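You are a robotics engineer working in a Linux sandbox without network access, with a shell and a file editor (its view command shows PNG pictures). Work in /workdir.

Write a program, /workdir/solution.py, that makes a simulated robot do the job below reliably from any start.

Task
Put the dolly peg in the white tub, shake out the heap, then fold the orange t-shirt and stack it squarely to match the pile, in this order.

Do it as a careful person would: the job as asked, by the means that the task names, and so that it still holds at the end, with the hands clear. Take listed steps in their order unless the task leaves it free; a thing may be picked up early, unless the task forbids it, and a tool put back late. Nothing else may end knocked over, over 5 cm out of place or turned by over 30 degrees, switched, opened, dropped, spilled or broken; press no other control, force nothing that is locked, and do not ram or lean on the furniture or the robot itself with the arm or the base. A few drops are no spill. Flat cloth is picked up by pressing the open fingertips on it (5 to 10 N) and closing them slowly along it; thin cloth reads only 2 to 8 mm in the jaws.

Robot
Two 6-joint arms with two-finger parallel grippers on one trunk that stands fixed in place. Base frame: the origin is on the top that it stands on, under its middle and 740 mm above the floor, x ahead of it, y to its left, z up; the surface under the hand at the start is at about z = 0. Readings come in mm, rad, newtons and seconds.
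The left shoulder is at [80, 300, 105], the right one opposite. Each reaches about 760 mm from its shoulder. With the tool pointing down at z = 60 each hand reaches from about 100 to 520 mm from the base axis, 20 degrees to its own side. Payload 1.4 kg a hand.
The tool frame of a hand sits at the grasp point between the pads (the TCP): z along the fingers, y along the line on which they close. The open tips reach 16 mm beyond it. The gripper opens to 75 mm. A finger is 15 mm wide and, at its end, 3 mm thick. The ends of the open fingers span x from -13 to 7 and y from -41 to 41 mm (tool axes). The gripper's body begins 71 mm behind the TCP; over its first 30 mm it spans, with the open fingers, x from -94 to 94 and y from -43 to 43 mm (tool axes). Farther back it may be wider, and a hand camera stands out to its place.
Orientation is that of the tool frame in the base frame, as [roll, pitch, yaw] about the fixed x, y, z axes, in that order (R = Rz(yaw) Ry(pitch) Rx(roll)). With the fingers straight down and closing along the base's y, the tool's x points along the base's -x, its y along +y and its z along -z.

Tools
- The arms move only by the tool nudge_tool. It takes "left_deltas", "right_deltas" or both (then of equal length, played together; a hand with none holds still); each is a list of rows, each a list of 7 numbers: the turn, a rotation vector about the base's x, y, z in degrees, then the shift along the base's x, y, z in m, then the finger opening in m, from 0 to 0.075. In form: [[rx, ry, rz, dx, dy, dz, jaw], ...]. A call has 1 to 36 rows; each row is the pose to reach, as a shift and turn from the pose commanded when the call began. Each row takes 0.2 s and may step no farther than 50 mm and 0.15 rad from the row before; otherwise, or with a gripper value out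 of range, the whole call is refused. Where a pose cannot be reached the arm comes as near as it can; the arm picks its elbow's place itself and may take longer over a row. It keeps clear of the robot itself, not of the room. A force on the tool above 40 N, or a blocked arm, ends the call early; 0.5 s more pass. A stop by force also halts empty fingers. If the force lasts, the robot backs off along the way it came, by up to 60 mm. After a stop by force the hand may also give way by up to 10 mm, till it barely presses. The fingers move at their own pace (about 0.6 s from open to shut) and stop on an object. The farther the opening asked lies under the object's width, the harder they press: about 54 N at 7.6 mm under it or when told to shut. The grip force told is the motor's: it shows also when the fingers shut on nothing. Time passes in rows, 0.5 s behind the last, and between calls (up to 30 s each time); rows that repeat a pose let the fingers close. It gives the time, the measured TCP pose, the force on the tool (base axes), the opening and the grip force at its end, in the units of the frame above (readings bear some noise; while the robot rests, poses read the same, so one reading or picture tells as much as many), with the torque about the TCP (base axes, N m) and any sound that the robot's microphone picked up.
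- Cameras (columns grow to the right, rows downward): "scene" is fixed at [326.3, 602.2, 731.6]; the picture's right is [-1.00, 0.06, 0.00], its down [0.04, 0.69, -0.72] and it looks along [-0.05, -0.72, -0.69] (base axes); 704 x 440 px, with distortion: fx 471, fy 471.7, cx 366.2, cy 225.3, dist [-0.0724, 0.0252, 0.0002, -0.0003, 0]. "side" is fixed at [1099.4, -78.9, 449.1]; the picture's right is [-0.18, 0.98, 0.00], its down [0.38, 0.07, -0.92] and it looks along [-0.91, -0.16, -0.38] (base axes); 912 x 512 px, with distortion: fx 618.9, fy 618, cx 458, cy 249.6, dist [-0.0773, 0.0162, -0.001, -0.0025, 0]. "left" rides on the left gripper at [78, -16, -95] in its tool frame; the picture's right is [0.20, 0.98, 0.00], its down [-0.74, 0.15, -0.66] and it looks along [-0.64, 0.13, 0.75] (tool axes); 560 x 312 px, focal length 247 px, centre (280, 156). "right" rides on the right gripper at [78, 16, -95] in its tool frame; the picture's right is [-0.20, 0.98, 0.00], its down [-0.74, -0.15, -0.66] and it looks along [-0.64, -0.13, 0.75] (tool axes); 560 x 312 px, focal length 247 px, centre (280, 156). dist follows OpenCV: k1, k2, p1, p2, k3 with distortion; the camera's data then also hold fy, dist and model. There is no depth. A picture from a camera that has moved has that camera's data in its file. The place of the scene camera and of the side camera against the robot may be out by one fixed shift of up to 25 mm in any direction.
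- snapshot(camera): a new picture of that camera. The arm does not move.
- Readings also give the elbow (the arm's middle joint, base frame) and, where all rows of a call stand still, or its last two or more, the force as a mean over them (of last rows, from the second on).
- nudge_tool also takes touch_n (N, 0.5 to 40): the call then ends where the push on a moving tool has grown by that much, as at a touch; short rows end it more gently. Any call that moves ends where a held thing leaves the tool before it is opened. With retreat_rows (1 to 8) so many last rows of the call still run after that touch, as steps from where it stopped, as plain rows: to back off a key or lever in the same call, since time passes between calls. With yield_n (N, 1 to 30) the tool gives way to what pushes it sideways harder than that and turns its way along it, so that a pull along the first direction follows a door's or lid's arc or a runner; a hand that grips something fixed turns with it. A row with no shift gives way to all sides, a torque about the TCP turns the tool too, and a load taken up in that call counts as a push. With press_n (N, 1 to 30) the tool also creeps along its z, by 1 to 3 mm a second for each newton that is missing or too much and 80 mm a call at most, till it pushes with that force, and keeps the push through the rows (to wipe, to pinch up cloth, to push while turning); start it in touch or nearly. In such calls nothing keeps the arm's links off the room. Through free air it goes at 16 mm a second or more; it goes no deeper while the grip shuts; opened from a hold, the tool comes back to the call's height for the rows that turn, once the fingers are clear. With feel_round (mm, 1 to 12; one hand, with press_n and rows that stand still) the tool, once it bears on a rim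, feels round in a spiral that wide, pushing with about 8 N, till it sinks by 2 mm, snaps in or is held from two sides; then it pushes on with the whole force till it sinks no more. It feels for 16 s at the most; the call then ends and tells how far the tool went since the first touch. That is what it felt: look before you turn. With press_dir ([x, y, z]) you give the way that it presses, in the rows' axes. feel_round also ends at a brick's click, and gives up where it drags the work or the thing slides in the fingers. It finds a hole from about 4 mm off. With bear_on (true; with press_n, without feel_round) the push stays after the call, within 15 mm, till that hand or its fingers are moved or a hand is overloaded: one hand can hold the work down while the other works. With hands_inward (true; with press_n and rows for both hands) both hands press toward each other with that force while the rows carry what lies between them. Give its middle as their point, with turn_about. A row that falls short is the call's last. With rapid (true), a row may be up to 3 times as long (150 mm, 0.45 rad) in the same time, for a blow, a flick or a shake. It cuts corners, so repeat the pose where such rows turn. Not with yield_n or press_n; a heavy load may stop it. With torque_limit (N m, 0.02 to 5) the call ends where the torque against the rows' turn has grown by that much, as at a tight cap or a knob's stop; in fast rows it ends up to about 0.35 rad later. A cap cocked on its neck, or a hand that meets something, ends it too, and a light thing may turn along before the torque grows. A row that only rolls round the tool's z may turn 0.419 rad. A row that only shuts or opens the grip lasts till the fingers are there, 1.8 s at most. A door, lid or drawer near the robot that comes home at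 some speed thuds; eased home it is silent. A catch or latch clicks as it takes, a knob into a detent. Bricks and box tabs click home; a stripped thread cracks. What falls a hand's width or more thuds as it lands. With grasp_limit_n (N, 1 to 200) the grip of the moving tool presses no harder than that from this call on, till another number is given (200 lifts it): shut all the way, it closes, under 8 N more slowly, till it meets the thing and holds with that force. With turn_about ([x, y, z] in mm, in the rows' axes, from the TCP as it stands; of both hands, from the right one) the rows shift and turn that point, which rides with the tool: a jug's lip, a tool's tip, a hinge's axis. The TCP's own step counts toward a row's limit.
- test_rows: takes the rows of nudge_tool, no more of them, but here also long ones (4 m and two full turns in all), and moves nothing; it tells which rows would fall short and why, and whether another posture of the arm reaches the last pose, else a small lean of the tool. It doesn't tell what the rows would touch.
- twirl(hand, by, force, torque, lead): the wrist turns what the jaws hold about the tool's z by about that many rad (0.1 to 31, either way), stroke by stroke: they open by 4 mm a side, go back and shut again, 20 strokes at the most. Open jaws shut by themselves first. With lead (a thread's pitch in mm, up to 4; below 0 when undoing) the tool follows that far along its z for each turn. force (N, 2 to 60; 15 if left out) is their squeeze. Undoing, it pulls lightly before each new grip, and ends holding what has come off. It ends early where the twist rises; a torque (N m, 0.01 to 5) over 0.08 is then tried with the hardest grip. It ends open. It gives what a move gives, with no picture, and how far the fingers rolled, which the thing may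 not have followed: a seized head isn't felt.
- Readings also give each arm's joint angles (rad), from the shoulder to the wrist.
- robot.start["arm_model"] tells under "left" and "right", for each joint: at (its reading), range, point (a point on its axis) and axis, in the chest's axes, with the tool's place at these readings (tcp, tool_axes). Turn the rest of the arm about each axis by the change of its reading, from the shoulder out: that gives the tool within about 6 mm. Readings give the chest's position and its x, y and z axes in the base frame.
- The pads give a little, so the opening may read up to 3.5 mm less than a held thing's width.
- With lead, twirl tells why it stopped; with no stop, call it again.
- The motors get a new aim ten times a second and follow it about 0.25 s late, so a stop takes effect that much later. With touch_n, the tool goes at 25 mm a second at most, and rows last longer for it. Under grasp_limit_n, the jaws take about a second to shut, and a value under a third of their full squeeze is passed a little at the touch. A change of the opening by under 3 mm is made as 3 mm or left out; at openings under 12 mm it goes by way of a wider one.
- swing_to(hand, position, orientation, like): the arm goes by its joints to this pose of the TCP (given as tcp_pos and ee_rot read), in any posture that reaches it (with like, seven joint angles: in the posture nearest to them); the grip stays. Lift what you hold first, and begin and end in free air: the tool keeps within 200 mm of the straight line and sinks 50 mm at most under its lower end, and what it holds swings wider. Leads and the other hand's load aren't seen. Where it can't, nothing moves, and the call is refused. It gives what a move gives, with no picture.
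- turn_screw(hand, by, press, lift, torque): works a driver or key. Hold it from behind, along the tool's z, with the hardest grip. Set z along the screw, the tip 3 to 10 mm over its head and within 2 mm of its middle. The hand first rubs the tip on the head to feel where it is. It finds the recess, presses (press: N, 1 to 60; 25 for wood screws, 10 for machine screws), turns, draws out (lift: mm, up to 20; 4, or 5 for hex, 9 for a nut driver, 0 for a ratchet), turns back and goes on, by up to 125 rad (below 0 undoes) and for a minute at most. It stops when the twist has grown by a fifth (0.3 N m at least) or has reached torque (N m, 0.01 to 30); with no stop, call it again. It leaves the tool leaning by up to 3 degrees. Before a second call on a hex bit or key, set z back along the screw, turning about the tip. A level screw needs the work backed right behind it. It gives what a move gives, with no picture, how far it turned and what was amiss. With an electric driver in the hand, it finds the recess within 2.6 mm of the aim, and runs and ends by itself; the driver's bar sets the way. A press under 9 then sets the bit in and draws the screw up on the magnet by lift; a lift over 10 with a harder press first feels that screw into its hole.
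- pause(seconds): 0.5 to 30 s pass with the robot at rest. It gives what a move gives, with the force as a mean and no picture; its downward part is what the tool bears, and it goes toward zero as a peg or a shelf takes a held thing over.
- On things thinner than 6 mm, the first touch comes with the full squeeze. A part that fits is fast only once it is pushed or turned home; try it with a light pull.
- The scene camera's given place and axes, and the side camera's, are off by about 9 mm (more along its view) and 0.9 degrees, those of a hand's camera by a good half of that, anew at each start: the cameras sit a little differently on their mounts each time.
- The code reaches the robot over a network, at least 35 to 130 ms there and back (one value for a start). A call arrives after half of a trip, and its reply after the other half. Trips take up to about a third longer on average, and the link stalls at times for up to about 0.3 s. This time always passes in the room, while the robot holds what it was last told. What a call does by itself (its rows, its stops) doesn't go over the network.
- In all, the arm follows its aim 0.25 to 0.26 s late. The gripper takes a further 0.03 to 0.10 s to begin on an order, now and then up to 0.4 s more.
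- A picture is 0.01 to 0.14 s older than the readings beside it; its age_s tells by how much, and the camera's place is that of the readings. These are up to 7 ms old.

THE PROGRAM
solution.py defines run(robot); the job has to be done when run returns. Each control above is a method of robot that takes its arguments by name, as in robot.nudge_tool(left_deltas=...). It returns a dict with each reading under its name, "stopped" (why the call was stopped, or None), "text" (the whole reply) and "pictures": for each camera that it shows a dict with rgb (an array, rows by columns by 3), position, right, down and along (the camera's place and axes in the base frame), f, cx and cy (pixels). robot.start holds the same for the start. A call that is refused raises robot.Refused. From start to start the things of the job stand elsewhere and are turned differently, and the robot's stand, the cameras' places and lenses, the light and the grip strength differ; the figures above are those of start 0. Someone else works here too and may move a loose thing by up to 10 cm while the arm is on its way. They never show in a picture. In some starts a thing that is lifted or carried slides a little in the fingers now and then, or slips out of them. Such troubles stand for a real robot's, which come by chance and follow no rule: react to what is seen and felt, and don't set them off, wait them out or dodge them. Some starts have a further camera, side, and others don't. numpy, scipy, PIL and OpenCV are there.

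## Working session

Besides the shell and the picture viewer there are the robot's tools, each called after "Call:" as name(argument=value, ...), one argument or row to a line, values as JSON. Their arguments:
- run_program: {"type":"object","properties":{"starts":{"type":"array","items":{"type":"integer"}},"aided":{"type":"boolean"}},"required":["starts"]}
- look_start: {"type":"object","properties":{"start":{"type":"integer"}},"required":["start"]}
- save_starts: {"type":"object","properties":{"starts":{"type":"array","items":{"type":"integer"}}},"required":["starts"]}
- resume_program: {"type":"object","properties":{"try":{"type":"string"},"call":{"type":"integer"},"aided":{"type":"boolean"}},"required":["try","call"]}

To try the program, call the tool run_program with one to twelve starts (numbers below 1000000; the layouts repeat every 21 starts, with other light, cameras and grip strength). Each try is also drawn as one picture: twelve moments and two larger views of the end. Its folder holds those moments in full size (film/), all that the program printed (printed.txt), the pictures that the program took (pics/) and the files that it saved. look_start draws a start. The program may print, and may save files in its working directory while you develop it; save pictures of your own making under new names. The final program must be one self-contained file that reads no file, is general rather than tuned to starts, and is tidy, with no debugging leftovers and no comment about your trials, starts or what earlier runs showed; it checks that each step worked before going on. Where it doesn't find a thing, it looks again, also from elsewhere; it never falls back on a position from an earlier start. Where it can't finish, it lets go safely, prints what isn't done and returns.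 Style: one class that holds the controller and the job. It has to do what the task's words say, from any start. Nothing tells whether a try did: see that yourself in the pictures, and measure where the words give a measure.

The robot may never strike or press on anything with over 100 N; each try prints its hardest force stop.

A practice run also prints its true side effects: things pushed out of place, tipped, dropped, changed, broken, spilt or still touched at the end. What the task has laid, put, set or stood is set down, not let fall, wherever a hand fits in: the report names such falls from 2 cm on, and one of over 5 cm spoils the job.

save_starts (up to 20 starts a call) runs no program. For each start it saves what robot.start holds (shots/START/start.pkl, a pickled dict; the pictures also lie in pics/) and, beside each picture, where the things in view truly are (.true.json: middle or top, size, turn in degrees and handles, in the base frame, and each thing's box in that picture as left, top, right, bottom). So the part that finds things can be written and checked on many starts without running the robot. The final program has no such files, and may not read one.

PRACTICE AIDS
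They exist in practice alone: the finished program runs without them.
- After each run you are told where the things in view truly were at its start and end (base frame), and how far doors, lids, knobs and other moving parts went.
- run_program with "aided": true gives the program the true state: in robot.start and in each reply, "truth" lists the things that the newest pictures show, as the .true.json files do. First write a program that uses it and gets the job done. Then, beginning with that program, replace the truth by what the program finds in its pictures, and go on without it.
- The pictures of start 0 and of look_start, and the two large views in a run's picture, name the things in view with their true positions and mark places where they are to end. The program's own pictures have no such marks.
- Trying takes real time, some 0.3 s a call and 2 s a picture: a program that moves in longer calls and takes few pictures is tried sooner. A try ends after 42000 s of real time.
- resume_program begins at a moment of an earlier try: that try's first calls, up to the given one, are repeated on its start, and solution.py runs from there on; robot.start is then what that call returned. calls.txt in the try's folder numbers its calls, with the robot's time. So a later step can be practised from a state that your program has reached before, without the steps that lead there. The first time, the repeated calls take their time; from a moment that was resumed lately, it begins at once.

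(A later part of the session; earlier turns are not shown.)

```bash
cd /workdir; ls; wc -l src/*; cat src/00_head* src/10_kin* src/20_motion*
```

```text
dev
pics
queue.txt
runs
shots
solution.py
src
start0
view
   77 src/00_head.py
  130 src/10_kin.py
  127 src/20_motion.py
  215 src/30_vision.py
   80 src/40_peg.py
  125 src/50_cloth.py
  138 src/60_unfold.py
   71 src/70_fold.py
   91 src/80_pile.py
 1054 total
"""Peg into the tub, then shake out, fold and stack the t-shirt. Units are mm and rad."""
import re

import cv2
import numpy as np
from scipy.ndimage import map_coordinates
from scipy.optimize import least_squares
from scipy.spatial.transform import Rotation

PI = np.pi
UP = np.array([0.0, 0.0, 1.0])
HANDS = ('left', 'right')
SIDE = {'left': 1, 'right': -1}

# Arm geometry.
BASE_X, BASE_Y, SHOULDER_R, SHOULDER_Z = 60.0, 300.0, 20.0, 105.0
UPPER_ARM, FOREARM, BEND, WRIST, HAND, HAND_OFFSET = 264.0, 252.3, 0.2402, 74.4, 165.9, 44.0
LOW = np.array([-2.583, -1.535, 0.035, -1.535, 0.035, -2.059])
HIGH = np.array([3.019, 2.059, 3.054, 1.535, 3.106, 2.059])
FRICTION = np.radians([0.35, 0.85, 1.0, 1.5, 0.95, 0.8])
STIFFNESS = np.array([80, 80, 80, 10, 10, 10]) * 1000.0
TIP, CLEAR = 16.0, 40.0
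BODY = np.array([[94, y, z] for y in (-30, 30) for z in (-107, -83)]
                + [[x, y, -71] for x in (-94, 20) for y in (-43, 43)]
                + [[-94, y, -240] for y in (-35, 35)], float)
# Balls (x, y, z, radius) that fill the gripper, the wrist, the forearm and the upper arm, each in its own axes.
BALLS = [np.array(part, float) for part in (
    [[-4, 0, -7, 18], [-30, 0, -48, 24], [-44, 32, -84, 18], [-44, -36, -84, 18], [-88, 0, -82, 24],
     [-44, 0, -132, 28], [117, -24, -110, 19], [60, -14, -126, 10], [15, -10, -145, 10]],
    [[0, 0, 0, 30], [-45, 0, 0, 28], [-87, 0, -5, 32], [0, 0, -72, 40]],
    [[0, 0, -67, 34], [0, 0, -130, 37], [0, 0, -185, 38], [10, 0, -250, 58]],
    [[0, 0, 170, 45], [0, 0, 90, 45], [0, 0, 0, 55]])]
RADII = np.concatenate(BALLS)[:, 3]
# The same with the room that the hand and the wrist need from their own upper arm.
PADDED = RADII[:13] + np.where(np.arange(13) == 6, 2, 22)
MAST = np.array([[-5.0, 0, 35, 60], [-20, 0, 130, 45]])

# Hand cameras.
FOCAL, CENTRE = 247.0, np.array([280.0, 156.0])
APEX = np.array([6.0, 0.0, TIP])
MAT = np.array([112.0, 131.0, 113.0])

# Postures from which a hand's camera overlooks the table; both arms share those for calibration.
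SURVEY = [{'left': [-0.39, -0.36, 1.64, 1.32, 0.69, 1.92], 'right': [0.08, -0.07, 1.52, 1.4, 0.57, 1.9]},
          {'left': [-0.16, -0.04, 1.35, 1.37, 1.04, 1.36], 'right': [-0.13, -0.2, 1.51, 1.38, 1.03, 1.35]}]
PARK = [-0.4, -0.5, 1.4, 1.45, 1.57, 0.0]
CALIBRATION = [[0.29, 0.10, 1.45, 1.40, 1.71, -0.67], [0.89, -0.49, 2.14, 1.16, 2.60, -1.70],
               [0.55, 0.55, 0.90, 1.24, 2.34, -1.84], [0.27, -0.15, 1.72, 1.32, 1.22, 0.49],
               [-0.17, -0.26, 1.86, 1.39, 1.25, 1.66], [-0.41, -0.31, 2.01, 1.28, 0.51, 1.82]]

# The table top: roughly its right, left and near edges, and the grid of its map.
TABLE = np.array([-415.0, 398.0, -55.0])
CELL, ORIGIN, GRID = 2.0, np.array([0.0, -420.0]), (420, 500)
# The line (y) along which the shirt is laid out.
MIDDLE = 55.0
# The pile: its height, how its weight spreads, how far off it can be pressed, and the forces (N) that drag it.
PILE, GYRATION, REACH, PRESS, PULL = 42.0, 120.0, 712.0, 6.0, 2.5


class Mishap(RuntimeError):
    """A step went wrong in a way that a new look and a new try may mend."""


class Job:
    """The controller of the two arms and the job that they do."""

    def __init__(self, robot):
        self.robot, self.state = robot, robot.start
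        self.error = {h: np.zeros(12) for h in HANDS}
        self.table = np.append(TABLE, 0.0)
        self.command = {h: self.reading(h) for h in HANDS}
        self.goal = {h: self.reading(h) for h in HANDS}
        self.lead = {h: np.zeros(6) for h in HANDS}
        self.jaw = {h: 75.0 for h in HANDS}
        self.adrift = set()
        self.fingers, self.balance = {}, {h: np.ones(3) for h in HANDS}
        self.blocks, self.done = {}, []

    # ---- Kinematics ----

    @staticmethod
    def forward(hand, q):
        """Tool position and axes for joint angles (any number of sets)."""
        s, q = SIDE[hand], np.asarray(q, float)
        yaw, fore, lean = -s * q[..., 0], q[..., 1] + q[..., 2] - BEND, q[..., 1:4].sum(-1)
        r = SHOULDER_R + UPPER_ARM * np.sin(q[..., 1]) + FOREARM * np.sin(fore) + WRIST * np.sin(lean)
        z = SHOULDER_Z + UPPER_ARM * np.cos(q[..., 1]) + FOREARM * np.cos(fore) + WRIST * np.cos(lean)
        axes = Job.euler('ZYX', yaw, lean, s * (PI / 2 - q[..., 4])) @ Job.euler('ZYX', -s * q[..., 5], 0, 0)
        wrist = np.stack([BASE_X + r * np.cos(yaw), s * BASE_Y + r * np.sin(yaw), z], -1)
        return wrist + axes @ [HAND_OFFSET, 0, HAND], axes

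    @staticmethod
    def inverse(hand, point, axes):
        """Joint angles for tool poses, and how far each stays from the limits."""
        s = SIDE[hand]
        w = point - axes @ [HAND_OFFSET, 0, HAND] - [BASE_X, s * BASE_Y, SHOULDER_Z]
        yaw = np.arctan2(w[..., 1], w[..., 0])
        cos, sin = np.cos(yaw)[..., None], np.sin(yaw)[..., None]
        ahead = cos * axes[..., 0, :] + sin * axes[..., 1, :]
        across = cos * axes[..., 1, :] - sin * axes[..., 0, :]
        lean = (np.arctan2(ahead[..., 2], axes[..., 2, 2]) + PI / 4) % (2 * PI) - PI / 4
        r = np.hypot(w[..., 0], w[..., 1]) - SHOULDER_R - WRIST * np.sin(lean)
        z = w[..., 2] - WRIST * np.cos(lean)
        stretch = (r * r + z * z - UPPER_ARM ** 2 - FOREARM ** 2) / (2 * UPPER_ARM * FOREARM)
        elbow = np.arccos(np.clip(stretch, -1, 1))
        shoulder = np.arctan2(r, z) - np.arctan2(FOREARM * np.sin(elbow), UPPER_ARM + FOREARM * np.cos(elbow))
        q = np.stack([-s * yaw, shoulder, elbow + BEND, lean - shoulder - elbow - BEND,
                      PI / 2 + s * np.arcsin(np.clip(across[..., 2], -1, 1)),
                      -s * np.arctan2(across[..., 0], across[..., 1])], -1)
        bent = np.where(stretch > 1, 10 * (1 - stretch), elbow) - 0.2
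        return q, np.minimum(np.minimum(q - LOW, HIGH - q).min(-1), bent)

    @staticmethod
    def euler(order, *angles):
        angles = np.stack(np.broadcast_arrays(*angles), -1)
        return Rotation.from_euler(order, angles.reshape(-1, 3)).as_matrix().reshape(angles.shape + (3,))

    @staticmethod
    def tool(heading, pitch=0.0, roll=0.0):
        """Fingers down with the camera toward heading; pitch points them away from the camera."""
        return Job.euler('ZYX', heading + PI, PI - pitch, roll)

    @staticmethod
    def unit(angle):
        return np.array([np.cos(angle), np.sin(angle)])

    @staticmethod
    def heading(vector):
        return np.arctan2(vector[1], vector[0])

    @staticmethod
    def wrap(angle):
        return (angle + PI) % (2 * PI) - PI

    def balls(self, hand, q):
        """Centres of the balls that fill an arm."""
        s, q = SIDE[hand], np.asarray(q, float)
        point, axes = self.forward(hand, q)
        links = [self.euler('ZYX', -s * q[..., 0], lean, 0)
                 for lean in (q[..., 1:4].sum(-1), q[..., 1] + q[..., 2] - BEND, q[..., 1])]
        wrist = point - axes @ [HAND_OFFSET, 0, HAND]
        fourth = wrist - WRIST * links[0][..., 2]
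        shoulder = fourth - FOREARM * links[1][..., 2] - UPPER_ARM * links[2][..., 2]
        return np.concatenate([origin[..., None, :] + (part[:, :3] * [1, s, 1]) @ np.swapaxes(frame, -1, -2)
                               for part, origin, frame in zip(BALLS, (point, wrist, fourth, shoulder), (axes, *links))], -2)

    @staticmethod
    def gap(first, second, first_radii=RADII, second_radii=RADII):
        apart = np.linalg.norm(first[..., :, None, :] - second[..., None, :, :], axis=-1)
        return (apart - first_radii[:, None] - second_radii).min((-1, -2))

    def headroom(self, balls, radii):
        """The least distance of sets of balls from the things that stand on the table."""
        least = np.full(balls.shape[:-2], 100.0)
        for block in self.blocks.values():
            inside = (balls - np.append(block['centre'], 0)) @ self.euler('ZYX', block['along'], 0, 0)
            beyond = abs(inside) - [block['length'] / 2, block['width'] / 2, block['height']]
            apart = np.linalg.norm(np.maximum(beyond, 0), axis=-1) + np.minimum(beyond.max(-1), 0)
            least = np.minimum(least, (apart - radii).min(-1))
        return least

    def crowding(self, q):
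        """By how much postures come too near to the robot itself and to the things on the table."""
        balls = {h: self.balls(h, q[h]) for h in q}
        short = sum(np.maximum(-self.gap(b[..., :13, :], b[..., -3:, :], PADDED, RADII[-3:]), 0)
                    + np.maximum(-self.gap(b[..., :13, :], MAST[:, :3], RADII[:13], MAST[:, 3]), 0)
                    + np.maximum(12 - self.headroom(b[..., 1:13, :], RADII[1:13]), 0) for b in balls.values())
        both = [balls[h] if h in q else self.balls(h, self.goal[h]) for h in HANDS]
        return short + np.maximum(CLEAR - self.gap(*both), 0)

    def postures(self, points, wanted, near=None, level=False, floor=10.0, ahead=0.0):
        """Joint angles that bring hands to points, clear of each other, with tools nearest to the wanted axes.

        With near, they keep close to those angles; with level, the two fingertips of a hand are equally high;
        with ahead, the points lie that far beyond the grasp points.
        """
        rng = np.random.default_rng(0)

        def rate(hand, axes):
            point = points[hand] - ahead * axes[..., 2]
            q, margin = self.inverse(hand, point, axes)
            cost = ((axes - wanted[hand]) ** 2).sum((1, 2)) + 100 * np.maximum(0.12 - margin, 0)
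            cost += 0.3 * np.maximum(floor - (point[:, 2:] + axes[:, 2] @ BODY.T).min(1), 0)
            cost += 150 * level * axes[:, 2, 1] ** 2
            return q, cost if near is None else cost + 0.2 * ((q - near[hand]) ** 2).sum(1)

        best = {}
        for hand in points:
            tries = np.concatenate([wanted[hand][None], Rotation.random(3000, random_state=1).as_matrix()])
            best[hand] = tries[np.argsort(rate(hand, tries)[1])[:4]]
        for spread in (0.35, 0.25, 0.15, 0.1, 0.05, 0.03, 0.015):
            tries, q, cost = {}, {}, 0
            for hand in points:
                turns = rng.normal(0, spread, (4, 150, 3)) * (rng.random((4, 150, 1)) < 0.75)
                turns[:, 0] = 0
                tries[hand] = Rotation.from_rotvec(turns.reshape(-1, 3)).as_matrix() @ np.repeat(best[hand], 150, 0)
                q[hand], own = rate(hand, tries[hand])
                cost = cost + own
            order = np.argsort(cost + 0.06 * self.crowding(q))
            best = {h: tries[h][order[:4]] for h in points}
        for hand in points:
            if self.inverse(hand, points[hand] - ahead * best[hand][0][:, 2], best[hand][0])[1] < 0:
                raise Mishap(f'the {hand} hand does not reach {np.round(points[hand])}')
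        return {h: q[h][order[0]] for h in points}

    def posture(self, hand, point, wanted, **options):
        return self.postures({hand: np.asarray(point, float)}, {hand: wanted}, **options)[hand]

    # ---- Motion ----

    def reading(self, hand):
        return np.delete(np.array(self.state[hand + '_joint angles'], float), 2)

    def joints(self, hand):
        return self.reading(hand) + self.error[hand][:6]

    def place(self, hand):
        """Where the tool is."""
        return self.forward(hand, self.joints(hand))[0]

    def aim(self, hand):
        """The pose that the tool was last sent to."""
        return self.forward(hand, self.goal[hand])

    def width(self, hand):
        return self.state[hand + '_grip_width']

    def send(self, commands, jaws, **options):
        """Plays rows of joint commands and openings; goes on after a row that falls only a little short."""
        rows, rapid = {}, False
        for hand, q in commands.items():
            points, axes = self.forward(hand, np.vstack([self.command[hand], q]))
            turns = Rotation.from_matrix(axes @ axes[0].T)
            steps = np.linalg.norm(np.diff(points, axis=0), axis=1)
            rapid |= bool(steps.max() > 49.5 or (turns[1:] * turns[:-1].inv()).magnitude().max() > 0.148)
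            rows[hand + '_deltas'] = np.c_[turns[1:].as_rotvec(degrees=True), (points[1:] - points[0]) / 1000,
                                           np.asarray(jaws[hand]) / 1000].round(7).tolist()
        self.state = self.robot.nudge_tool(**rows, **options, rapid=rapid)
        text, count = self.state['text'], len(q)
        ended = re.search(r'(?:stopped in|as the arm can:) row (\d+)', text)
        played = min(int(ended[1]), count) if ended else count
        for hand, q in commands.items():
            self.command[hand], self.jaw[hand] = q[played - 1], jaws[hand][played - 1]
        if not ended and not self.state['stopped']:
            return
        self.adrift.update(commands)
        short = np.array(re.findall(r'short by ([\d.]+) mm and ([\d.]+) rad', text), float)
        if self.state['stopped'] or not len(short) or (short > [12, 0.12]).any():
            for hand in commands:
                if self.state['stopped']:
                    self.command[hand] = self.reading(hand)
                self.goal[hand], self.lead[hand] = self.command[hand] + self.error[hand][:6], np.zeros(6)
            raise Mishap('a move was cut short')
        if played < count:
            self.send({h: q[played:] for h, q in commands.items()}, {h: j[played:] for h, j in jaws.items()}, **options)

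    def move(self, ways, jaws=None, step=30.0, hold=0, rows=1):
        """Leads the hands together through their postures, commanding ahead of the joints' friction."""
        paths = {h: [self.goal[h]] for h in ways}
        for leg in zip(*(np.reshape(way, (-1, 6)) for way in ways.values())):
            count = rows
            for hand, q in zip(ways, leg):
                points, axes = self.forward(hand, np.linspace(paths[hand][-1], q, 9))
                turn = Rotation.from_matrix(axes[1:] @ axes[:-1].transpose(0, 2, 1)).magnitude().max()
                shift = np.linalg.norm(np.diff(points, axis=0), axis=1).max()
                count = max(count, int(np.ceil(8 * shift / step)), int(np.ceil(8 * turn / min(0.1 + step / 400, 0.33))))
            for hand, q in zip(ways, leg):
                paths[hand] += list(np.linspace(paths[hand][-1], q, count + 1)[1:])
        commands, openings = {}, {}
        for hand, path in paths.items():
            jaw = (jaws or {}).get(hand, self.jaw[hand])
            openings[hand] = [*np.linspace(self.jaw[hand], jaw, len(path))[1:], *[jaw] * hold]
            commands[hand] = []
            for q in path[1:] + path[-1:] * hold:
                self.lead[hand] = np.clip(self.lead[hand] + 3 * (q - self.goal[hand]), -FRICTION, FRICTION)
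                self.goal[hand] = q
                commands[hand].append(self.joint_command(hand))
        for first in range(0, len(commands[hand]), 36):
            part = slice(first, first + 36)
            self.send({h: commands[h][part] for h in ways}, {h: openings[h][part] for h in ways})

    def joint_command(self, hand):
        q = self.goal[hand] - self.error[hand][:6] + self.lead[hand]
        return np.clip(q, LOW + [0, 0, BEND + 0.05, 0, 0, 0] + 0.01, HIGH - 0.01)

    def settle(self, hands, within=3.0):
        """Takes out what friction has left of the way to the goal."""
        hands = [h for h in hands if np.linalg.norm(self.place(h) - self.aim(h)[0]) > within]
        for hand in hands:
            miss, pull = self.goal[hand] - self.joints(hand), self.command[hand] - self.reading(hand)
            ahead = np.sign(miss) * np.clip(pull * np.sign(miss), FRICTION, 2 * FRICTION)
            self.lead[hand] = np.where(abs(miss) < 0.003, pull - miss, ahead)
        if hands:
            self.send({h: [self.joint_command(h)] for h in hands}, {h: [self.jaw[h]] for h in hands})

    def shifted(self, shifts, postures=None):
        """Postures (the last goals, unless others are given) with the tools moved by shifts."""
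        postures, points, axes, moved = postures or self.goal, {}, {}, {}
        for hand, shift in shifts.items():
            point, axes[hand] = self.forward(hand, postures[hand])
            points[hand] = point + shift
            moved[hand], margin = self.inverse(hand, points[hand], axes[hand])
            if margin < 0.05:
                del moved[hand]
        if len(moved) == len(shifts) and (self.crowding(moved) < 8 or max(s[2] for s in shifts.values()) < 0):
            return moved
        return self.postures(points, axes, near=postures)

    def touch_down(self, postures, depth):
        """Goes to postures and from there gently down by a depth."""
        ways = {}
        for hand, q in postures.items():
            point, axes = self.forward(hand, q)
            ways[hand] = [q, *self.inverse(hand, point - np.outer([0.4, 0.7, 1], depth * UP), axes)[0]]
        self.move(ways, step=22, hold=1)

    def set_jaws(self, jaws):
        self.send({h: [self.command[h]] for h in jaws}, {h: [jaw] for h, jaw in jaws.items()})

    def rise(self, hands, height=170.0):
        """Lifts hands straight up to a height."""
        low = {h: (height - self.aim(h)[0][2]) * UP for h in hands if self.aim(h)[0][2] < height - 5}
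        if low:
            self.move(self.shifted(low), step=60)

    def regain(self, hand):
        """Sets the command anew after a move that was cut short, since rows count from the command."""
        point, axes = self.forward(hand, self.command[hand])
        try:
            self.state = self.robot.swing_to(hand=hand, position=point.tolist(),
                                             orientation=Rotation.from_matrix(axes).as_euler('xyz').tolist())
            self.adrift.discard(hand)
        except self.robot.Refused:
            pass
```

```bash
cd /workdir; cat src/30_vision* src/40_peg*
```

```text
    # ---- Cameras ----

    def view(self, hand):
        picture = self.robot.snapshot(camera=hand)['pictures'][hand]
        rgb = cv2.GaussianBlur(picture['rgb'].astype(np.float32), (0, 0), 0.7)
        return {'hand': hand, 'rgb': rgb * self.balance[hand], 'reading': self.reading(hand),
                'shut': self.width(hand) < 1, 'arms': [self.balls(h, self.joints(h)) for h in HANDS]}

    @staticmethod
    def mount(hand, error):
        """Place and axes (right, down, along) of a hand's camera in the tool frame."""
        s = SIDE[hand]
        axes = Job.euler('ZYX', PI / 2 - s * 0.2043, 0, 0) @ Job.euler('ZYX', 0, 0, -0.7168)
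        return np.array([78, -16 * s, -95]) + error[9:12], Rotation.from_rotvec(error[6:9]).as_matrix() @ axes

    def camera(self, hand, reading, error):
        point, axes = self.forward(hand, reading + error[:6])
        shift, turn = self.mount(hand, error)
        return point + axes @ shift, axes @ turn

    def eye(self, view):
        return self.camera(view['hand'], view['reading'], self.error[view['hand']])

    def project(self, view, points):
        centre, axes = self.eye(view)
        seen = (points - centre) @ axes
        pixels = CENTRE + FOCAL * seen[..., :2] / np.maximum(seen[..., 2:], 1)
        return np.where(seen[..., 2:] > 1, pixels, -1e4)

    @staticmethod
    def tint(rgb, plus, minus):
        return (rgb[..., plus] - rgb[..., minus]) / (rgb.sum(-1) + 30)

    def table_edges(self, view):
        """Two points (edge number, column, row) of each table edge that a view shows."""
        green, red = self.tint(view['rgb'], 1, 0), view['rgb'][..., 0]
        level, across, found = np.median(green[green > 0.02]), np.arange(-36, 36, 0.5), []
        (right, left, near), rng = TABLE, np.random.default_rng(0)
        for edge, (first, last, outward) in enumerate((((near, right, 0), (1100, right, 0), (0, -1, 0)),
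                                                       ((near, left, 0), (1100, left, 0), (0, 1, 0)),
                                                       ((near, right, 0), (near, left, 0), (-1, 0, 0)))):
            points = np.linspace(first, last, 200)
            pixels = self.project(view, points)
            inside = (abs(pixels - CENTRE) < CENTRE + 25).all(1)
            if inside.sum() < 5:
                continue
            start, end = pixels[inside][[0, -1]]
            along = (end - start) / np.linalg.norm(end - start)
            normal = np.array([-along[1], along[0]])
            normal *= np.sign(normal @ (self.project(view, points[inside][0] + outward) - start))
            steps = []
            for s in np.arange(0, np.linalg.norm(end - start), 4):
                scan = (start + s * along + across[:, None] * normal - 0.5).T[::-1]
                g, r = (map_coordinates(layer, scan, order=1, cval=np.nan) for layer in (green, red))
                for j in 12 + np.nonzero((g[12:-13] > 0.35 * level) & (g[13:-12] <= 0.35 * level))[0]:
                    if (g[j - 11:j - 4].min() > 0.5 * level and g[j + 5:j + 11].max() < -0.02
                            and r[j:j + 6].max() > r[j - 10:j - 5].mean() + 15):
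                        rise = np.clip(np.diff(r[j - 4:j + 5]), 0, None) ** 2
                        steps.append((s, np.average(across[j - 4:j + 4] + 0.25, weights=rise)))
            if len(steps) < 12:
                continue
            s, off = np.array(steps).T
            pairs = [p for p in rng.choice(len(s), (60, 2)) if abs(s[p[0]] - s[p[1]]) > 15]
            fits = [abs(off - np.polyval(np.polyfit(s[p], off[p], 1), s)) < 1 for p in pairs]
            good = max(fits, key=np.sum, default=s < 0)
            if good.sum() >= 12:
                line = np.polyfit(s[good], off[good], 1)
                for at in s[good].mean() + s[good].std() * np.array([-1, 1]):
                    found.append((edge, *(start + at * along + np.polyval(line, at) * normal)))
        return found

    def find_fingers(self, hand, views):
        """Keeps the outline of the shut fingers, which are dark in every view; gives their tip's pixel."""
        light = np.median([np.maximum(self.tint(v['rgb'], 1, 0) * 12, self.tint(v['rgb'], 0, 2) * 4)
                           for v in views], 0)
        _, labels = cv2.connectedComponents(cv2.morphologyEx(np.uint8(light < 0.45), cv2.MORPH_OPEN, np.ones((2, 2))))
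        mask = labels == labels[280, 280]
        rows, columns = np.nonzero(mask[100:, 250:310])
        top = rows < rows.min() + 3
        self.fingers[hand] = cv2.dilate(np.uint8(mask), np.ones((9, 9))) > 0
        return np.array([250.5 + columns[top].mean(), 100.0 + rows.min()])

    def calibrate(self):
        """Finds the joints' offsets and the cameras' seats from the table's edges and the fingertips."""
        views = []
        self.move(self.shifted(dict.fromkeys(HANDS, 120 * UP)), dict.fromkeys(HANDS, 0.0), step=60)
        for postures in [dict.fromkeys(HANDS, q) for q in CALIBRATION] + SURVEY[:1]:
            self.move(postures, step=90, hold=3)
            views += [self.view(h) for h in HANDS]
        self.fit_calibration(views)

    def fit_calibration(self, views):
        tips, seen = {}, {}
        for hand in HANDS:
            own = [v for v in views if v['hand'] == hand]
            mat = np.median([np.nanmedian(self.from_above(v, v['rgb'])[40:380, 60:450], (0, 1)) for v in own], 0)
            self.balance[hand] = np.float32(MAT / mat)
            for v in own:
                v['rgb'] *= self.balance[hand]
            tips[hand] = self.find_fingers(hand, own)
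            seen[hand] = np.array([[*v['reading'], *e] for v in own for e in self.table_edges(v)]).reshape(-1, 9)
        spread = np.r_[np.tile([0.012, 0.01, 0.012, 0.03, 0.03, 0.03, 0.006, 0.006, 0.006, 3, 3, 3], 2), 8, 8, 8, 0.01]

        def misses(x):
            table, turn, out = TABLE + x[24:27], self.euler('ZYX', x[27], 0, 0), []
            anchors = np.array([[0, table[0], 0], [0, table[1], 0], [table[2], 0, 0]]) @ turn.T
            for hand, error in zip(HANDS, x[:24].reshape(2, 12)):
                shift, axes = self.mount(hand, error)
                tip = (APEX - shift) @ axes
                out.append(CENTRE + FOCAL * tip[:2] / tip[2] - tips[hand])
                edge = seen[hand][:, 6].astype(int)
                centre, axes = self.camera(hand, seen[hand][:, :6], error)
                line = np.einsum('nji,nj->ni', axes, np.cross(anchors[edge] - centre, turn.T[edge // 2]))
                out.append(((line[:, :2] * (seen[hand][:, 7:] - CENTRE)).sum(1) + FOCAL * line[:, 2])
                           / np.hypot(line[:, 0], line[:, 1]))
            return np.concatenate(out)

        x = np.zeros(28)
        for scale in (4.0, 0.7):
            x = least_squares(lambda y: np.r_[np.arcsinh(misses(y) / scale) * scale / 0.7, y / spread],
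                              x, x_scale=spread).x
        self.error = dict(zip(HANDS, x[:24].reshape(2, 12)))
        self.table = np.append(TABLE + x[24:27], x[27])
        for hand in HANDS:
            self.goal[hand] = self.command[hand] - self.lead[hand] + self.error[hand][:6]
        return misses(x)

    def from_above(self, view, layer, height=3.0):
        """A layer of a view, drawn on the map's grid as if all lay at one height; NaN where it is unseen."""
        rows, columns = np.indices(GRID)
        points = np.dstack([ORIGIN[0] + CELL * columns, ORIGIN[1] + CELL * rows, np.full(GRID, height)])
        pixels = np.float32(self.project(view, points) - 0.5)
        return cv2.remap(np.float32(layer), pixels[..., 0], pixels[..., 1], cv2.INTER_LINEAR, borderValue=(np.nan,) * 3)

    def hidden(self, view):
        """The pixels of a view that show the robot itself."""
        rgb, (centre, axes) = view['rgb'], self.eye(view)
        if view['shut']:
            mask = np.uint8(self.fingers[view['hand']])
        else:
            grey = (self.tint(rgb, 1, 0) < 0.03) & (abs(self.tint(rgb, 0, 2)) < 0.15) & (rgb.sum(2) < 330)
            _, labels = cv2.connectedComponents(cv2.morphologyEx(np.uint8(grey), cv2.MORPH_OPEN, np.ones((3, 3))))
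            mask = cv2.dilate(np.uint8(np.isin(labels, labels[240:][labels[240:] > 0])), np.ones((7, 7)))
        for hand, balls in zip(HANDS, view['arms']):
            first = 13 if hand == view['hand'] else 0
            for ball, radius in zip(balls[first:], RADII[first:]):
                depth = (ball - centre) @ axes[:, 2]
                if depth > 0.5 * np.linalg.norm(ball - centre):
                    cv2.circle(mask, np.int32(self.project(view, ball)).tolist(), int(FOCAL * (radius + 12) / depth), 1, -1)
        return mask > 0

    def colours(self, view):
        """Masks of a view for the mat, pale wood, the orange cloth, white and blue."""
        rgb = np.minimum(view['rgb'], 255 * self.balance[view['hand']].min())
        warm, green = self.tint(rgb, 0, 2), self.tint(rgb, 1, 0)
        mat = (green > 0.022) & (abs(warm) < 0.1)
        light = rgb.sum(2) / (np.median(rgb[mat].sum(1)) if mat.sum() > 3000 else 300)
        mat &= light < 1.45
        return {'mat': mat, 'wood': ~mat & (warm > 0.075) & (light > 0.8), 'orange': (warm > 0.15) & (green < -0.01),
                'white': ~mat & (abs(warm) <= 0.075) & (light > 0.75),
                'blue': (warm < -0.1) & (self.tint(rgb, 2, 1) > 0.04)}

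    def chart(self, views, kinds, height=3.0):
        """Map of the table: 1 where the views show one of these colours, 0 where not, NaN where unseen."""
        rows, columns = np.indices(GRID)
        x, y = ORIGIN[0] + CELL * columns, ORIGIN[1] + CELL * rows
        total, weights = np.zeros(GRID), np.zeros(GRID)
        for view in views:
            colours, centre = self.colours(view), self.eye(view)[0]
            shown = np.where(self.hidden(view), np.nan, np.any([colours[k] for k in kinds], 0))
            layer = self.from_above(view, shown, height)
            weight = np.isfinite(layer) / ((x - centre[0]) ** 2 + (y - centre[1]) ** 2 + centre[2] ** 2) ** 2
            total, weights = total + weight * np.nan_to_num(layer), weights + weight
        across = y - self.table[3] * x
        total[(across < self.table[0] + 14) | (across > self.table[1] - 14)] = 0
        return total / np.where(weights > 0, weights, np.nan)

    @staticmethod
    def outlines(chart, least=300.0):
        """Outlines (mm) of the patches of a map, the largest first."""
        found = cv2.findContours(np.uint8(chart > 0.5), cv2.RETR_EXTERNAL, cv2.CHAIN_APPROX_NONE)[0]
        found = [np.float32(ORIGIN + CELL * c[:, 0]) for c in found]
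        return sorted((c for c in found if cv2.contourArea(c) > least), key=cv2.contourArea, reverse=True)

    def box(self, outline):
        """Centre, length, width and the heading of the long side of the least rectangle round an outline."""
        centre, (a, b), angle = cv2.minAreaRect(outline)
        along = (np.radians(angle) + (PI / 2 if b > a else 0)) % PI
        return {'centre': np.array(centre), 'length': max(a, b) + CELL, 'width': min(a, b) + CELL, 'along': along}

    def overlook(self, hand, spot, height, pixel=(280, 70)):
        """A posture from which the camera looks steeply down on a spot and shows it at a pixel."""
        ray = np.append((np.array(pixel) - CENTRE) / FOCAL, 1)
        target, seed = np.append(spot, 0), np.array([0.0, 0.3, 1.2, 1.2, 1.1, 1.6])
        error = np.append(np.zeros(6), self.error[hand][6:])

        def misses(q):
            centre, axes = self.camera(hand, q, error)
            sight = (target - centre) / np.linalg.norm(target - centre)
            return np.r_[(centre - target - height * UP) * [1, 1, 2], 900 * (axes @ ray / np.linalg.norm(ray) - sight),
                         25 * (q - seed)]

        return least_squares(misses, seed, bounds=(LOW + [0.15, 0.15, 0.65, 0.15, 0.15, 0.15], HIGH - 0.15)).x

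    def survey(self):
        """Views of the working area from both hands."""
        self.rise(HANDS)
        for hand in list(self.adrift):
            self.regain(hand)
        views = []
        for postures in SURVEY:
            self.move(postures, dict.fromkeys(HANDS, 0.0), step=90, hold=3)
            views += [self.view(h) for h in HANDS]
        return views

    # ---- The peg and the tub ----

    def find_peg(self, views):
        for outline in self.outlines(self.chart(views, ['wood'], 9.0)):
            peg = self.box(outline)
            if 70 < peg['length'] < 150 and peg['width'] < 38:
                return peg
        return None

    def find_tub(self, views):
        white = cv2.morphologyEx(np.nan_to_num(self.chart(views, ['white'], 24.0)), cv2.MORPH_OPEN, np.ones((3, 3)))
        for outline in self.outlines(white, 3000):
            tub = self.box(outline)
            if 120 < tub['length'] < 190 and 85 < tub['width'] < 145 and cv2.contourArea(cv2.convexHull(outline)) > 11000:
                self.blocks['tub'] = {**tub, 'height': 45.0}
                return tub
        return None

    def search(self, name, find, spot=None, height=330.0):
        """Looks for a thing with the right hand: above the spot where it was last seen, then over the table."""
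        spots = [] if spot is None else [spot]
        for spot in spots + [(x, y) for x in (500, 700, 300) for y in (-260, -60)]:
            self.rise(['right'])
            views = []
            for pixel in ((160, 110), (400, 110)):
                self.move({'right': self.overlook('right', spot, height, pixel)}, step=90, hold=3)
                views.append(self.view('right'))
            thing = find(views)
            if thing is not None:
                return thing
        raise RuntimeError(f'the {name} was not found')

    def across(self, thing, height):
        """The right hand's posture at a height over a long thing, to close across it."""
        outward = self.heading(thing['centre'] - [BASE_X, -BASE_Y])
        heading = thing['along'] + PI * (np.cos(thing['along'] - outward) > 0.25)
        return self.posture('right', np.append(thing['centre'], height), self.tool(heading))

    def take_peg(self, peg):
        """Closes the right hand on the peg; gives the tool's height at the grasp, or None."""
        self.move({'right': self.across(peg, 150.0)}, {'right': 75.0}, step=90)
        for _ in range(4):
            self.move({'right': self.across(peg, 100.0)}, hold=2)
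            seen = self.find_peg([self.view('right')])
            if seen is None or np.linalg.norm(seen['centre'] - peg['centre']) > 120:
                return None
            moved, peg = np.linalg.norm(seen['centre'] - peg['centre']), seen
            if moved < 12:
                break
        self.move({'right': self.across(peg, 70.0)}, {'right': 36.0}, rows=2, hold=1)
        self.settle(['right'])
        self.touch_down({'right': self.across(peg, TIP + 14)}, 22.0)
        self.move(self.shifted({'right': (self.place('right')[2] + 2 - self.aim('right')[0][2]) * UP}))
        self.send({'right': [self.command['right']] * 3}, {'right': [0.0] * 3}, grasp_limit_n=25)
        height = self.place('right')[2]
        self.rise(['right'], 110.0)
        return height if 8 < self.width('right') < 24 else None

    def put_peg_in_tub(self):
        tub = self.search('tub', self.find_tub)
        peg = None
        for _ in range(5):
            peg = self.search('peg', self.find_peg, None if peg is None else peg['centre'])
            if np.linalg.norm(peg['centre'] - tub['centre']) < 45:
                return tub
            height = self.take_peg(peg)
            if height is not None:
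                tub = self.search('tub', self.find_tub, tub['centre'])
                self.move({'right': self.across(tub, 150.0)}, step=60)
                self.move({'right': self.across(tub, 95.0)})
                self.settle(['right'])
                if self.width('right') > 8:
                    self.touch_down({'right': self.across(tub, height + 18)}, 18.0)
                    self.set_jaws({'right': 30.0})
                    peg = tub
            self.rise(['right'])
            self.send({'right': [self.command['right']]}, {'right': [0.0]}, grasp_limit_n=200)
            tub = self.search('tub', self.find_tub, tub['centre'])
        raise RuntimeError('the peg did not get into the tub')
```

```bash
cd /workdir; cat src/50_cloth* src/60_unfold*
```

```text
    # ---- Handling cloth ----

    def cloth(self, views):
        """The outline of the orange shirt."""
        found = self.outlines(self.chart(views, ['orange'], 5.0), 4000)
        if not found:
            raise RuntimeError('the shirt was not found')
        return found[0]

    def spot(self, hand, tip, out, offset, closing, lean=(0.0, 0.0)):
        """A grasp at an offset from a tip of the outline; out leads off the cloth, closing is the fingers' line."""
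        natural = self.heading(tip - [BASE_X, SIDE[hand] * BASE_Y]) + PI - 0.45 * SIDE[hand]
        camera = self.heading(closing) + PI / 2
        camera += PI * (np.cos(camera - natural) < 0)
        return {'tip': np.array(tip, float), 'out': out / np.linalg.norm(out), 'offset': offset,
                'axes': self.leaning(self.tool(camera), lean)}

    @staticmethod
    def leaning(axes, lean):
        """Tool axes tipped so that the fingers point toward a level vector, by its length in rad."""
        return Rotation.from_rotvec([lean[1], -lean[0], 0]).as_matrix() @ axes

    def fingertips(self, hand):
        point, axes = self.aim(hand)
        return point + TIP * axes[:, 2]

    def grasps(self, spots):
        return self.postures({h: np.append(s['tip'] + s['offset'], 0) for h, s in spots.items()},
                             {h: s['axes'] for h, s in spots.items()}, level=True, ahead=TIP)

    def refind(self, hand, spot):
        """Finds the tip of a spot anew from close by."""
        chart = self.chart([self.view(hand)], ['orange'], 5.0)
        rim = (chart > 0.5) & (cv2.dilate(np.uint8(chart <= 0.5), np.ones((3, 3))) > 0)
        points = ORIGIN + CELL * np.argwhere(rim)[:, ::-1] - spot['tip']
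        points = points[np.linalg.norm(points, axis=1) < 40]
        if len(points) >= 10:
            score = points @ spot['out'] - (points @ spot['out'][::-1].dot(np.diag([-1, 1]))) ** 2 / 80
            shift = points[score > score.max() - 1.5].mean(0)
            if np.linalg.norm(shift) < 35:
                spot['tip'] = spot['tip'] + shift
                return
        raise Mishap('the cloth is not where it was seen')

    def give(self, hand):
        """How far a command must lie under the table for each newton of push."""
        slope = (self.forward(hand, self.goal[hand] + 1e-3 * np.eye(6))[0][:, 2] - self.aim(hand)[0][2]) / 1e-3
        return 0.65 * (slope ** 2 / STIFFNESS).sum()

    def press(self, hands, force):
        """Makes hands that touch the table push on it with a force."""
        self.move(self.shifted({h: (self.place(h)[2] - self.aim(h)[0][2] - force * self.give(h)) * UP for h in hands}))

    def pinch(self, spots, opening=45.0):
        """Presses open fingertips on the cloth, closes them along it and lifts it a little."""
        def raised(height):
            return self.shifted(dict.fromkeys(spots, height * UP), grasps)

        grasps = self.grasps(spots)
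        high, low = raised(130), raised(55)
        self.move({h: [high[h], low[h]] for h in spots}, dict.fromkeys(spots, 75.0), step=70, hold=2)
        for hand, spot in spots.items():
            self.refind(hand, spot)
        grasps = self.grasps(spots)
        self.move(raised(35), dict.fromkeys(spots, opening), rows=2, hold=1)
        self.touch_down(raised(14), 22.0)
        for _ in range(3):
            self.press(spots, 7.0)
            try:
                self.move({h: self.goal[h] for h in spots}, dict.fromkeys(spots, 0.0), rows=5, hold=2)
                return self.carry(raised(25))
            except Mishap:
                if not self.state['stopped'] or max(self.jaw[h] for h in spots) == 0:
                    raise
        raise Mishap('the cloth keeps leaving the fingers')

    def carry(self, ways, step=45.0, hold=0):
        """Moves hands that hold cloth."""
        self.move(ways, step=step, hold=hold)
        if min(self.width(h) for h in ways) < 0.4:
            raise Mishap('the cloth is not in the fingers')

    def course(self, waypoints, axes=None):
        """Postures that take the fingertips through waypoints (each a point for every hand).

        The tools keep near to the axes, which are given once or for each waypoint, else near to their present ones.
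        """
        near, ways = self.goal, {h: [] for h in waypoints[0]}
        axes = axes or self.axes()
        for points, wanted in zip(waypoints, axes if isinstance(axes, list) else [axes] * len(waypoints)):
            near = self.postures(points, wanted, near=near, ahead=TIP)
            for hand in ways:
                ways[hand].append(near[hand])
        return ways

    def release(self):
        """Lets go of cloth that both hands have brought down to the table."""
        self.move({h: self.goal[h] for h in HANDS}, dict.fromkeys(HANDS, 45.0), rows=3, hold=1)
        self.move(self.shifted(dict.fromkeys(HANDS, 55 * UP)))

    def pair(self, x, z, span, y=MIDDLE, turn=0.0):
        """Points for the two hands, a span apart round a middle, side by side unless they are turned."""
        return {h: np.append([x, y] + SIDE[h] * span / 2 * self.unit(PI / 2 + turn), z) for h in HANDS}

    def axes(self):
        return {h: self.aim(h)[1] for h in HANDS}

    def facing(self, lean, turn=0.0):
        """Tools side by side that lean toward each other, with the cameras on the outside."""
        return {h: self.tool(SIDE[h] * PI / 2 + turn, lean) for h in HANDS}

    def stretch(self):
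        """Draws the hands apart until the cloth between them is taut; gives their distance."""
        for _ in range(16):
            span = self.place('left')[1] - self.place('right')[1]
            if self.aim('left')[0][1] - self.aim('right')[0][1] > span + 15:
                break
            self.carry(self.shifted({h: np.array([0, 13.0 * SIDE[h], 0]) for h in HANDS}))
        return span

    def shake(self):
        high = {h: self.goal[h] for h in HANDS}
        low = self.shifted(dict.fromkeys(HANDS, np.array([-30.0, 0, -70])))
        self.carry({h: [low[h], low[h], high[h], high[h]] * 2 for h in HANDS}, step=140)

    # ---- Shaking out and spreading ----

    def tip_spot(self, hand, tip, centre):
        out = (tip - centre) / np.linalg.norm(tip - centre)
        return self.spot(hand, tip, out, -16 * out, out[::-1] * [-1, 1])

    def take_tips(self, left, right):
        self.pinch({'left': self.tip_spot('left', left, right), 'right': self.tip_spot('right', right, left)}, 40.0)

    def take_heap(self, outline, anew):
        """Takes the cloth by its two farthest tips or, anew, by one of them and the tip that stands out between.

        Where they lie close, one is first drawn away.
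        """
        hull = cv2.convexHull(outline)[:, 0].astype(float)
        apart = np.linalg.norm(hull[:, None] - hull, axis=-1)
        tips = hull[list(np.unravel_index(apart.argmax(), apart.shape))]
        if anew:
            apex = hull[abs((hull - tips[0]) @ self.unit(self.heading(tips[1] - tips[0]) + PI / 2)).argmax()]
            tips = [apex, max(tips, key=lambda p: np.linalg.norm(p - apex))]
        left, right = sorted(tips, key=lambda p: -p[1] - 0.3 * p[0])
        if np.linalg.norm(left - right) > 350 or anew:
            return self.take_tips(left, right)
        self.move({'right': PARK}, step=90)
        self.pinch({'left': self.tip_spot('left', left, right)}, 40.0)
        toward = np.array([480.0, 160.0]) - right
        left = right + 390 * toward / np.linalg.norm(toward)
        self.carry(self.course([{'left': np.append(left, 50)}]))
        self.move({'right': SURVEY[1]['right']}, step=90, hold=3)
        outline = self.cloth([self.view('right')])
        right = outline[np.linalg.norm(outline - left, axis=1).argmax()]
        self.pinch({'right': self.tip_spot('right', right, left)}, 40.0)

    def hang(self, height, span):
        """Holds the cloth up, draws it taut from a span between the hands and shakes it; gives their distance."""
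        left, right = (self.fingertips(h) for h in HANDS)
        first, turn = np.linalg.norm((left - right)[:2]), self.wrap(self.heading(left - right) - PI / 2)
        way, axes = [], []
        if max(left[2], right[2]) < 100:
            way, axes = [{h: self.fingertips(h) + 100 * UP for h in HANDS}], [self.axes()]
        for part in np.linspace(0, 1, 2 + int(abs(turn) / 0.5))[1:]:
            x, y, z, wide = (1 - part) * np.r_[(left + right)[:2] / 2, 150, first] + part * np.array([330, MIDDLE, height, span])
            way.append(self.pair(x, z, wide, y, (1 - part) * turn))
            axes.append(self.facing(0.3, (1 - part) * turn))
        self.carry(self.course(way, axes), step=70)
        span = self.stretch()
        self.shake()
        return span

    def unwind(self, upper, span):
        """Shakes the cloth as it hangs from one hand, so that what is wound round its held edge falls open."""
        lower = HANDS[upper == 'left']
        below = np.array([350, 30 + SIDE[lower] * 0.28 * span, 490 - 0.75 * span])
        ways = self.course([{upper: np.array([x, 30 + SIDE[upper] * 0.17 * span, z]), lower: below}
                            for x, z in ((385, 490), (315, 400))], self.facing(0.3))
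        self.carry({h: way[0] for h, way in ways.items()}, step=70)
        self.carry({h: [low, low, high, high] * 2 for h, (high, low) in ways.items()}, step=140)

    def shake_out(self):
        """Shakes the held cloth and lays it down, drawing it toward the robot."""
        span = self.hang(425, np.linalg.norm(self.place('left') - self.place('right')))
        for hand in HANDS:
            self.unwind(hand, span)
        self.carry(self.course([self.pair(330, 425, span - 10)], self.facing(0.3)), step=70)
        self.shake()
        way = ((530, 320), (510, 250), (390, 120), (265, 20), (215, 5))
        self.carry(self.course([self.pair(x, z, span, 15) for x, z in way], self.facing(0.3)))
        self.release()

    def find_hem(self, outline):
        """The corners of the hem where it lies flat (left, right, as seen from the neck), or None."""
        points = outline.astype(float)
        corners = [int(np.linalg.norm(points - c, axis=1).argmin()) for c in cv2.approxPolyDP(outline, 5, True)[:, 0]]
        best, least = None, 1.0
        for first in corners:
            ring = np.roll(points, -first, 0) - points[first]
            for last in (np.array(corners) - first) % len(points):
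                width = np.linalg.norm(ring[last])
                if not (270 < width < 345 and 45 < last < len(ring) - 90):
                    continue
                along = ring[last] / width
                inward = np.array([along[1], -along[0]])
                sides = np.array([ring[-45], ring[last + 45] - ring[last]])
                sides /= np.linalg.norm(sides, axis=1)[:, None]
                fault = (abs(ring[:last] @ inward).max() / 28) ** 2 + ((1 - sides @ inward) / 0.3).sum()
                if fault < least:
                    best, least = (points[first], points[first] + ring[last]), fault
        return best

    def face_up(self, views, outline):
        """Whether the star on the shirt's front shows, away from the edge where a flap may show its tip."""
        inside = cv2.fillPoly(np.zeros(GRID, np.uint8), [np.int32((outline - ORIGIN) / CELL)], 1)
        white = self.chart(views, ['white'], 5.0) > 0.5
        return (white & (cv2.distanceTransform(inside, cv2.DIST_L2, 3) * CELL > 34)).sum() * CELL ** 2 > 250

    def corner(self, hand, tip, side, out):
        """A grasp just inside a corner; side and out lead off the cloth across its two edges."""
        return self.spot(hand, tip, side + out, -19 * out - 14 * side, out, -0.25 * side)

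    def take_crosswise(self, hem, left, out):
        """Takes each corner of a hem that lies far with the hand of the other side, one after the other."""
        self.move({'right': PARK}, step=90)
        for hand, tip, side in (('left', hem[1], -left), ('right', hem[0], left)):
            axes = self.tool(self.heading([BASE_X, SIDE[hand] * BASE_Y] - tip), 0.3)
            self.pinch({hand: {**self.corner(hand, tip, side, out), 'axes': axes}}, 36.0)
            if hand == 'left':
                way = [np.append(hem[0] - near * out - right * left, z)
                       for near, right, z in ((60, 260, 100), (150, 150, 130), (230, 30, 30))]
                self.carry(self.course([{'left': p} for p in way], {'left': self.tool(1.8, 0.5)}))

    def spread(self, hem, face_up):
        """Takes the shirt by the corners of its hem, shakes it and lays it down with the neck far."""
        left = (hem[0] - hem[1]) / np.linalg.norm(hem[0] - hem[1])
        out = np.array([left[1], -left[0]])
        if not face_up and left[1] > 0.7:
            self.take_crosswise(hem, left, out)
        else:
            sides = {'left': (hem[0], left), 'right': (hem[1], -left)}
            if left[1] < 0:
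                sides = dict(zip(HANDS[::-1], sides.values()))
            self.pinch({h: self.corner(h, tip, side, out) for h, (tip, side) in sides.items()}, 36.0)
        span = self.hang(455, 250.0)
        way = ((510, 95, 455), (615, 95, 425), (600, 95, 370), (470, 85, 245), (330, 70, 115), (220, 58, 30), (172, 55, 8))
        self.carry(self.course([self.pair(x, z, span, y) for x, y, z in way], self.facing(0.3)))
        self.release()

    def put_down(self):
        """After a mishap: lays out across the table what a hand still holds."""
        held = [h for h in HANDS if self.jaw[h] == 0 and self.width(h) > 0.4]
        if len(held) == 1 and self.aim(held[0])[0][2] > 100:
            hand, other = held[0], HANDS[held[0] == 'left']
            self.move({other: PARK}, step=90)
            way = [{hand: np.array([370, MIDDLE + SIDE[hand] * y, z])} for y, z in ((-70, 380), (-70, 250), (110, 80), (200, 8))]
            self.move(self.course(way, self.facing(0.3)), step=45)
        elif held:
            self.move(self.course([{h: np.append(self.fingertips(h)[:2], 8) for h in held}], self.facing(0.3)), step=45)
        self.release()
```

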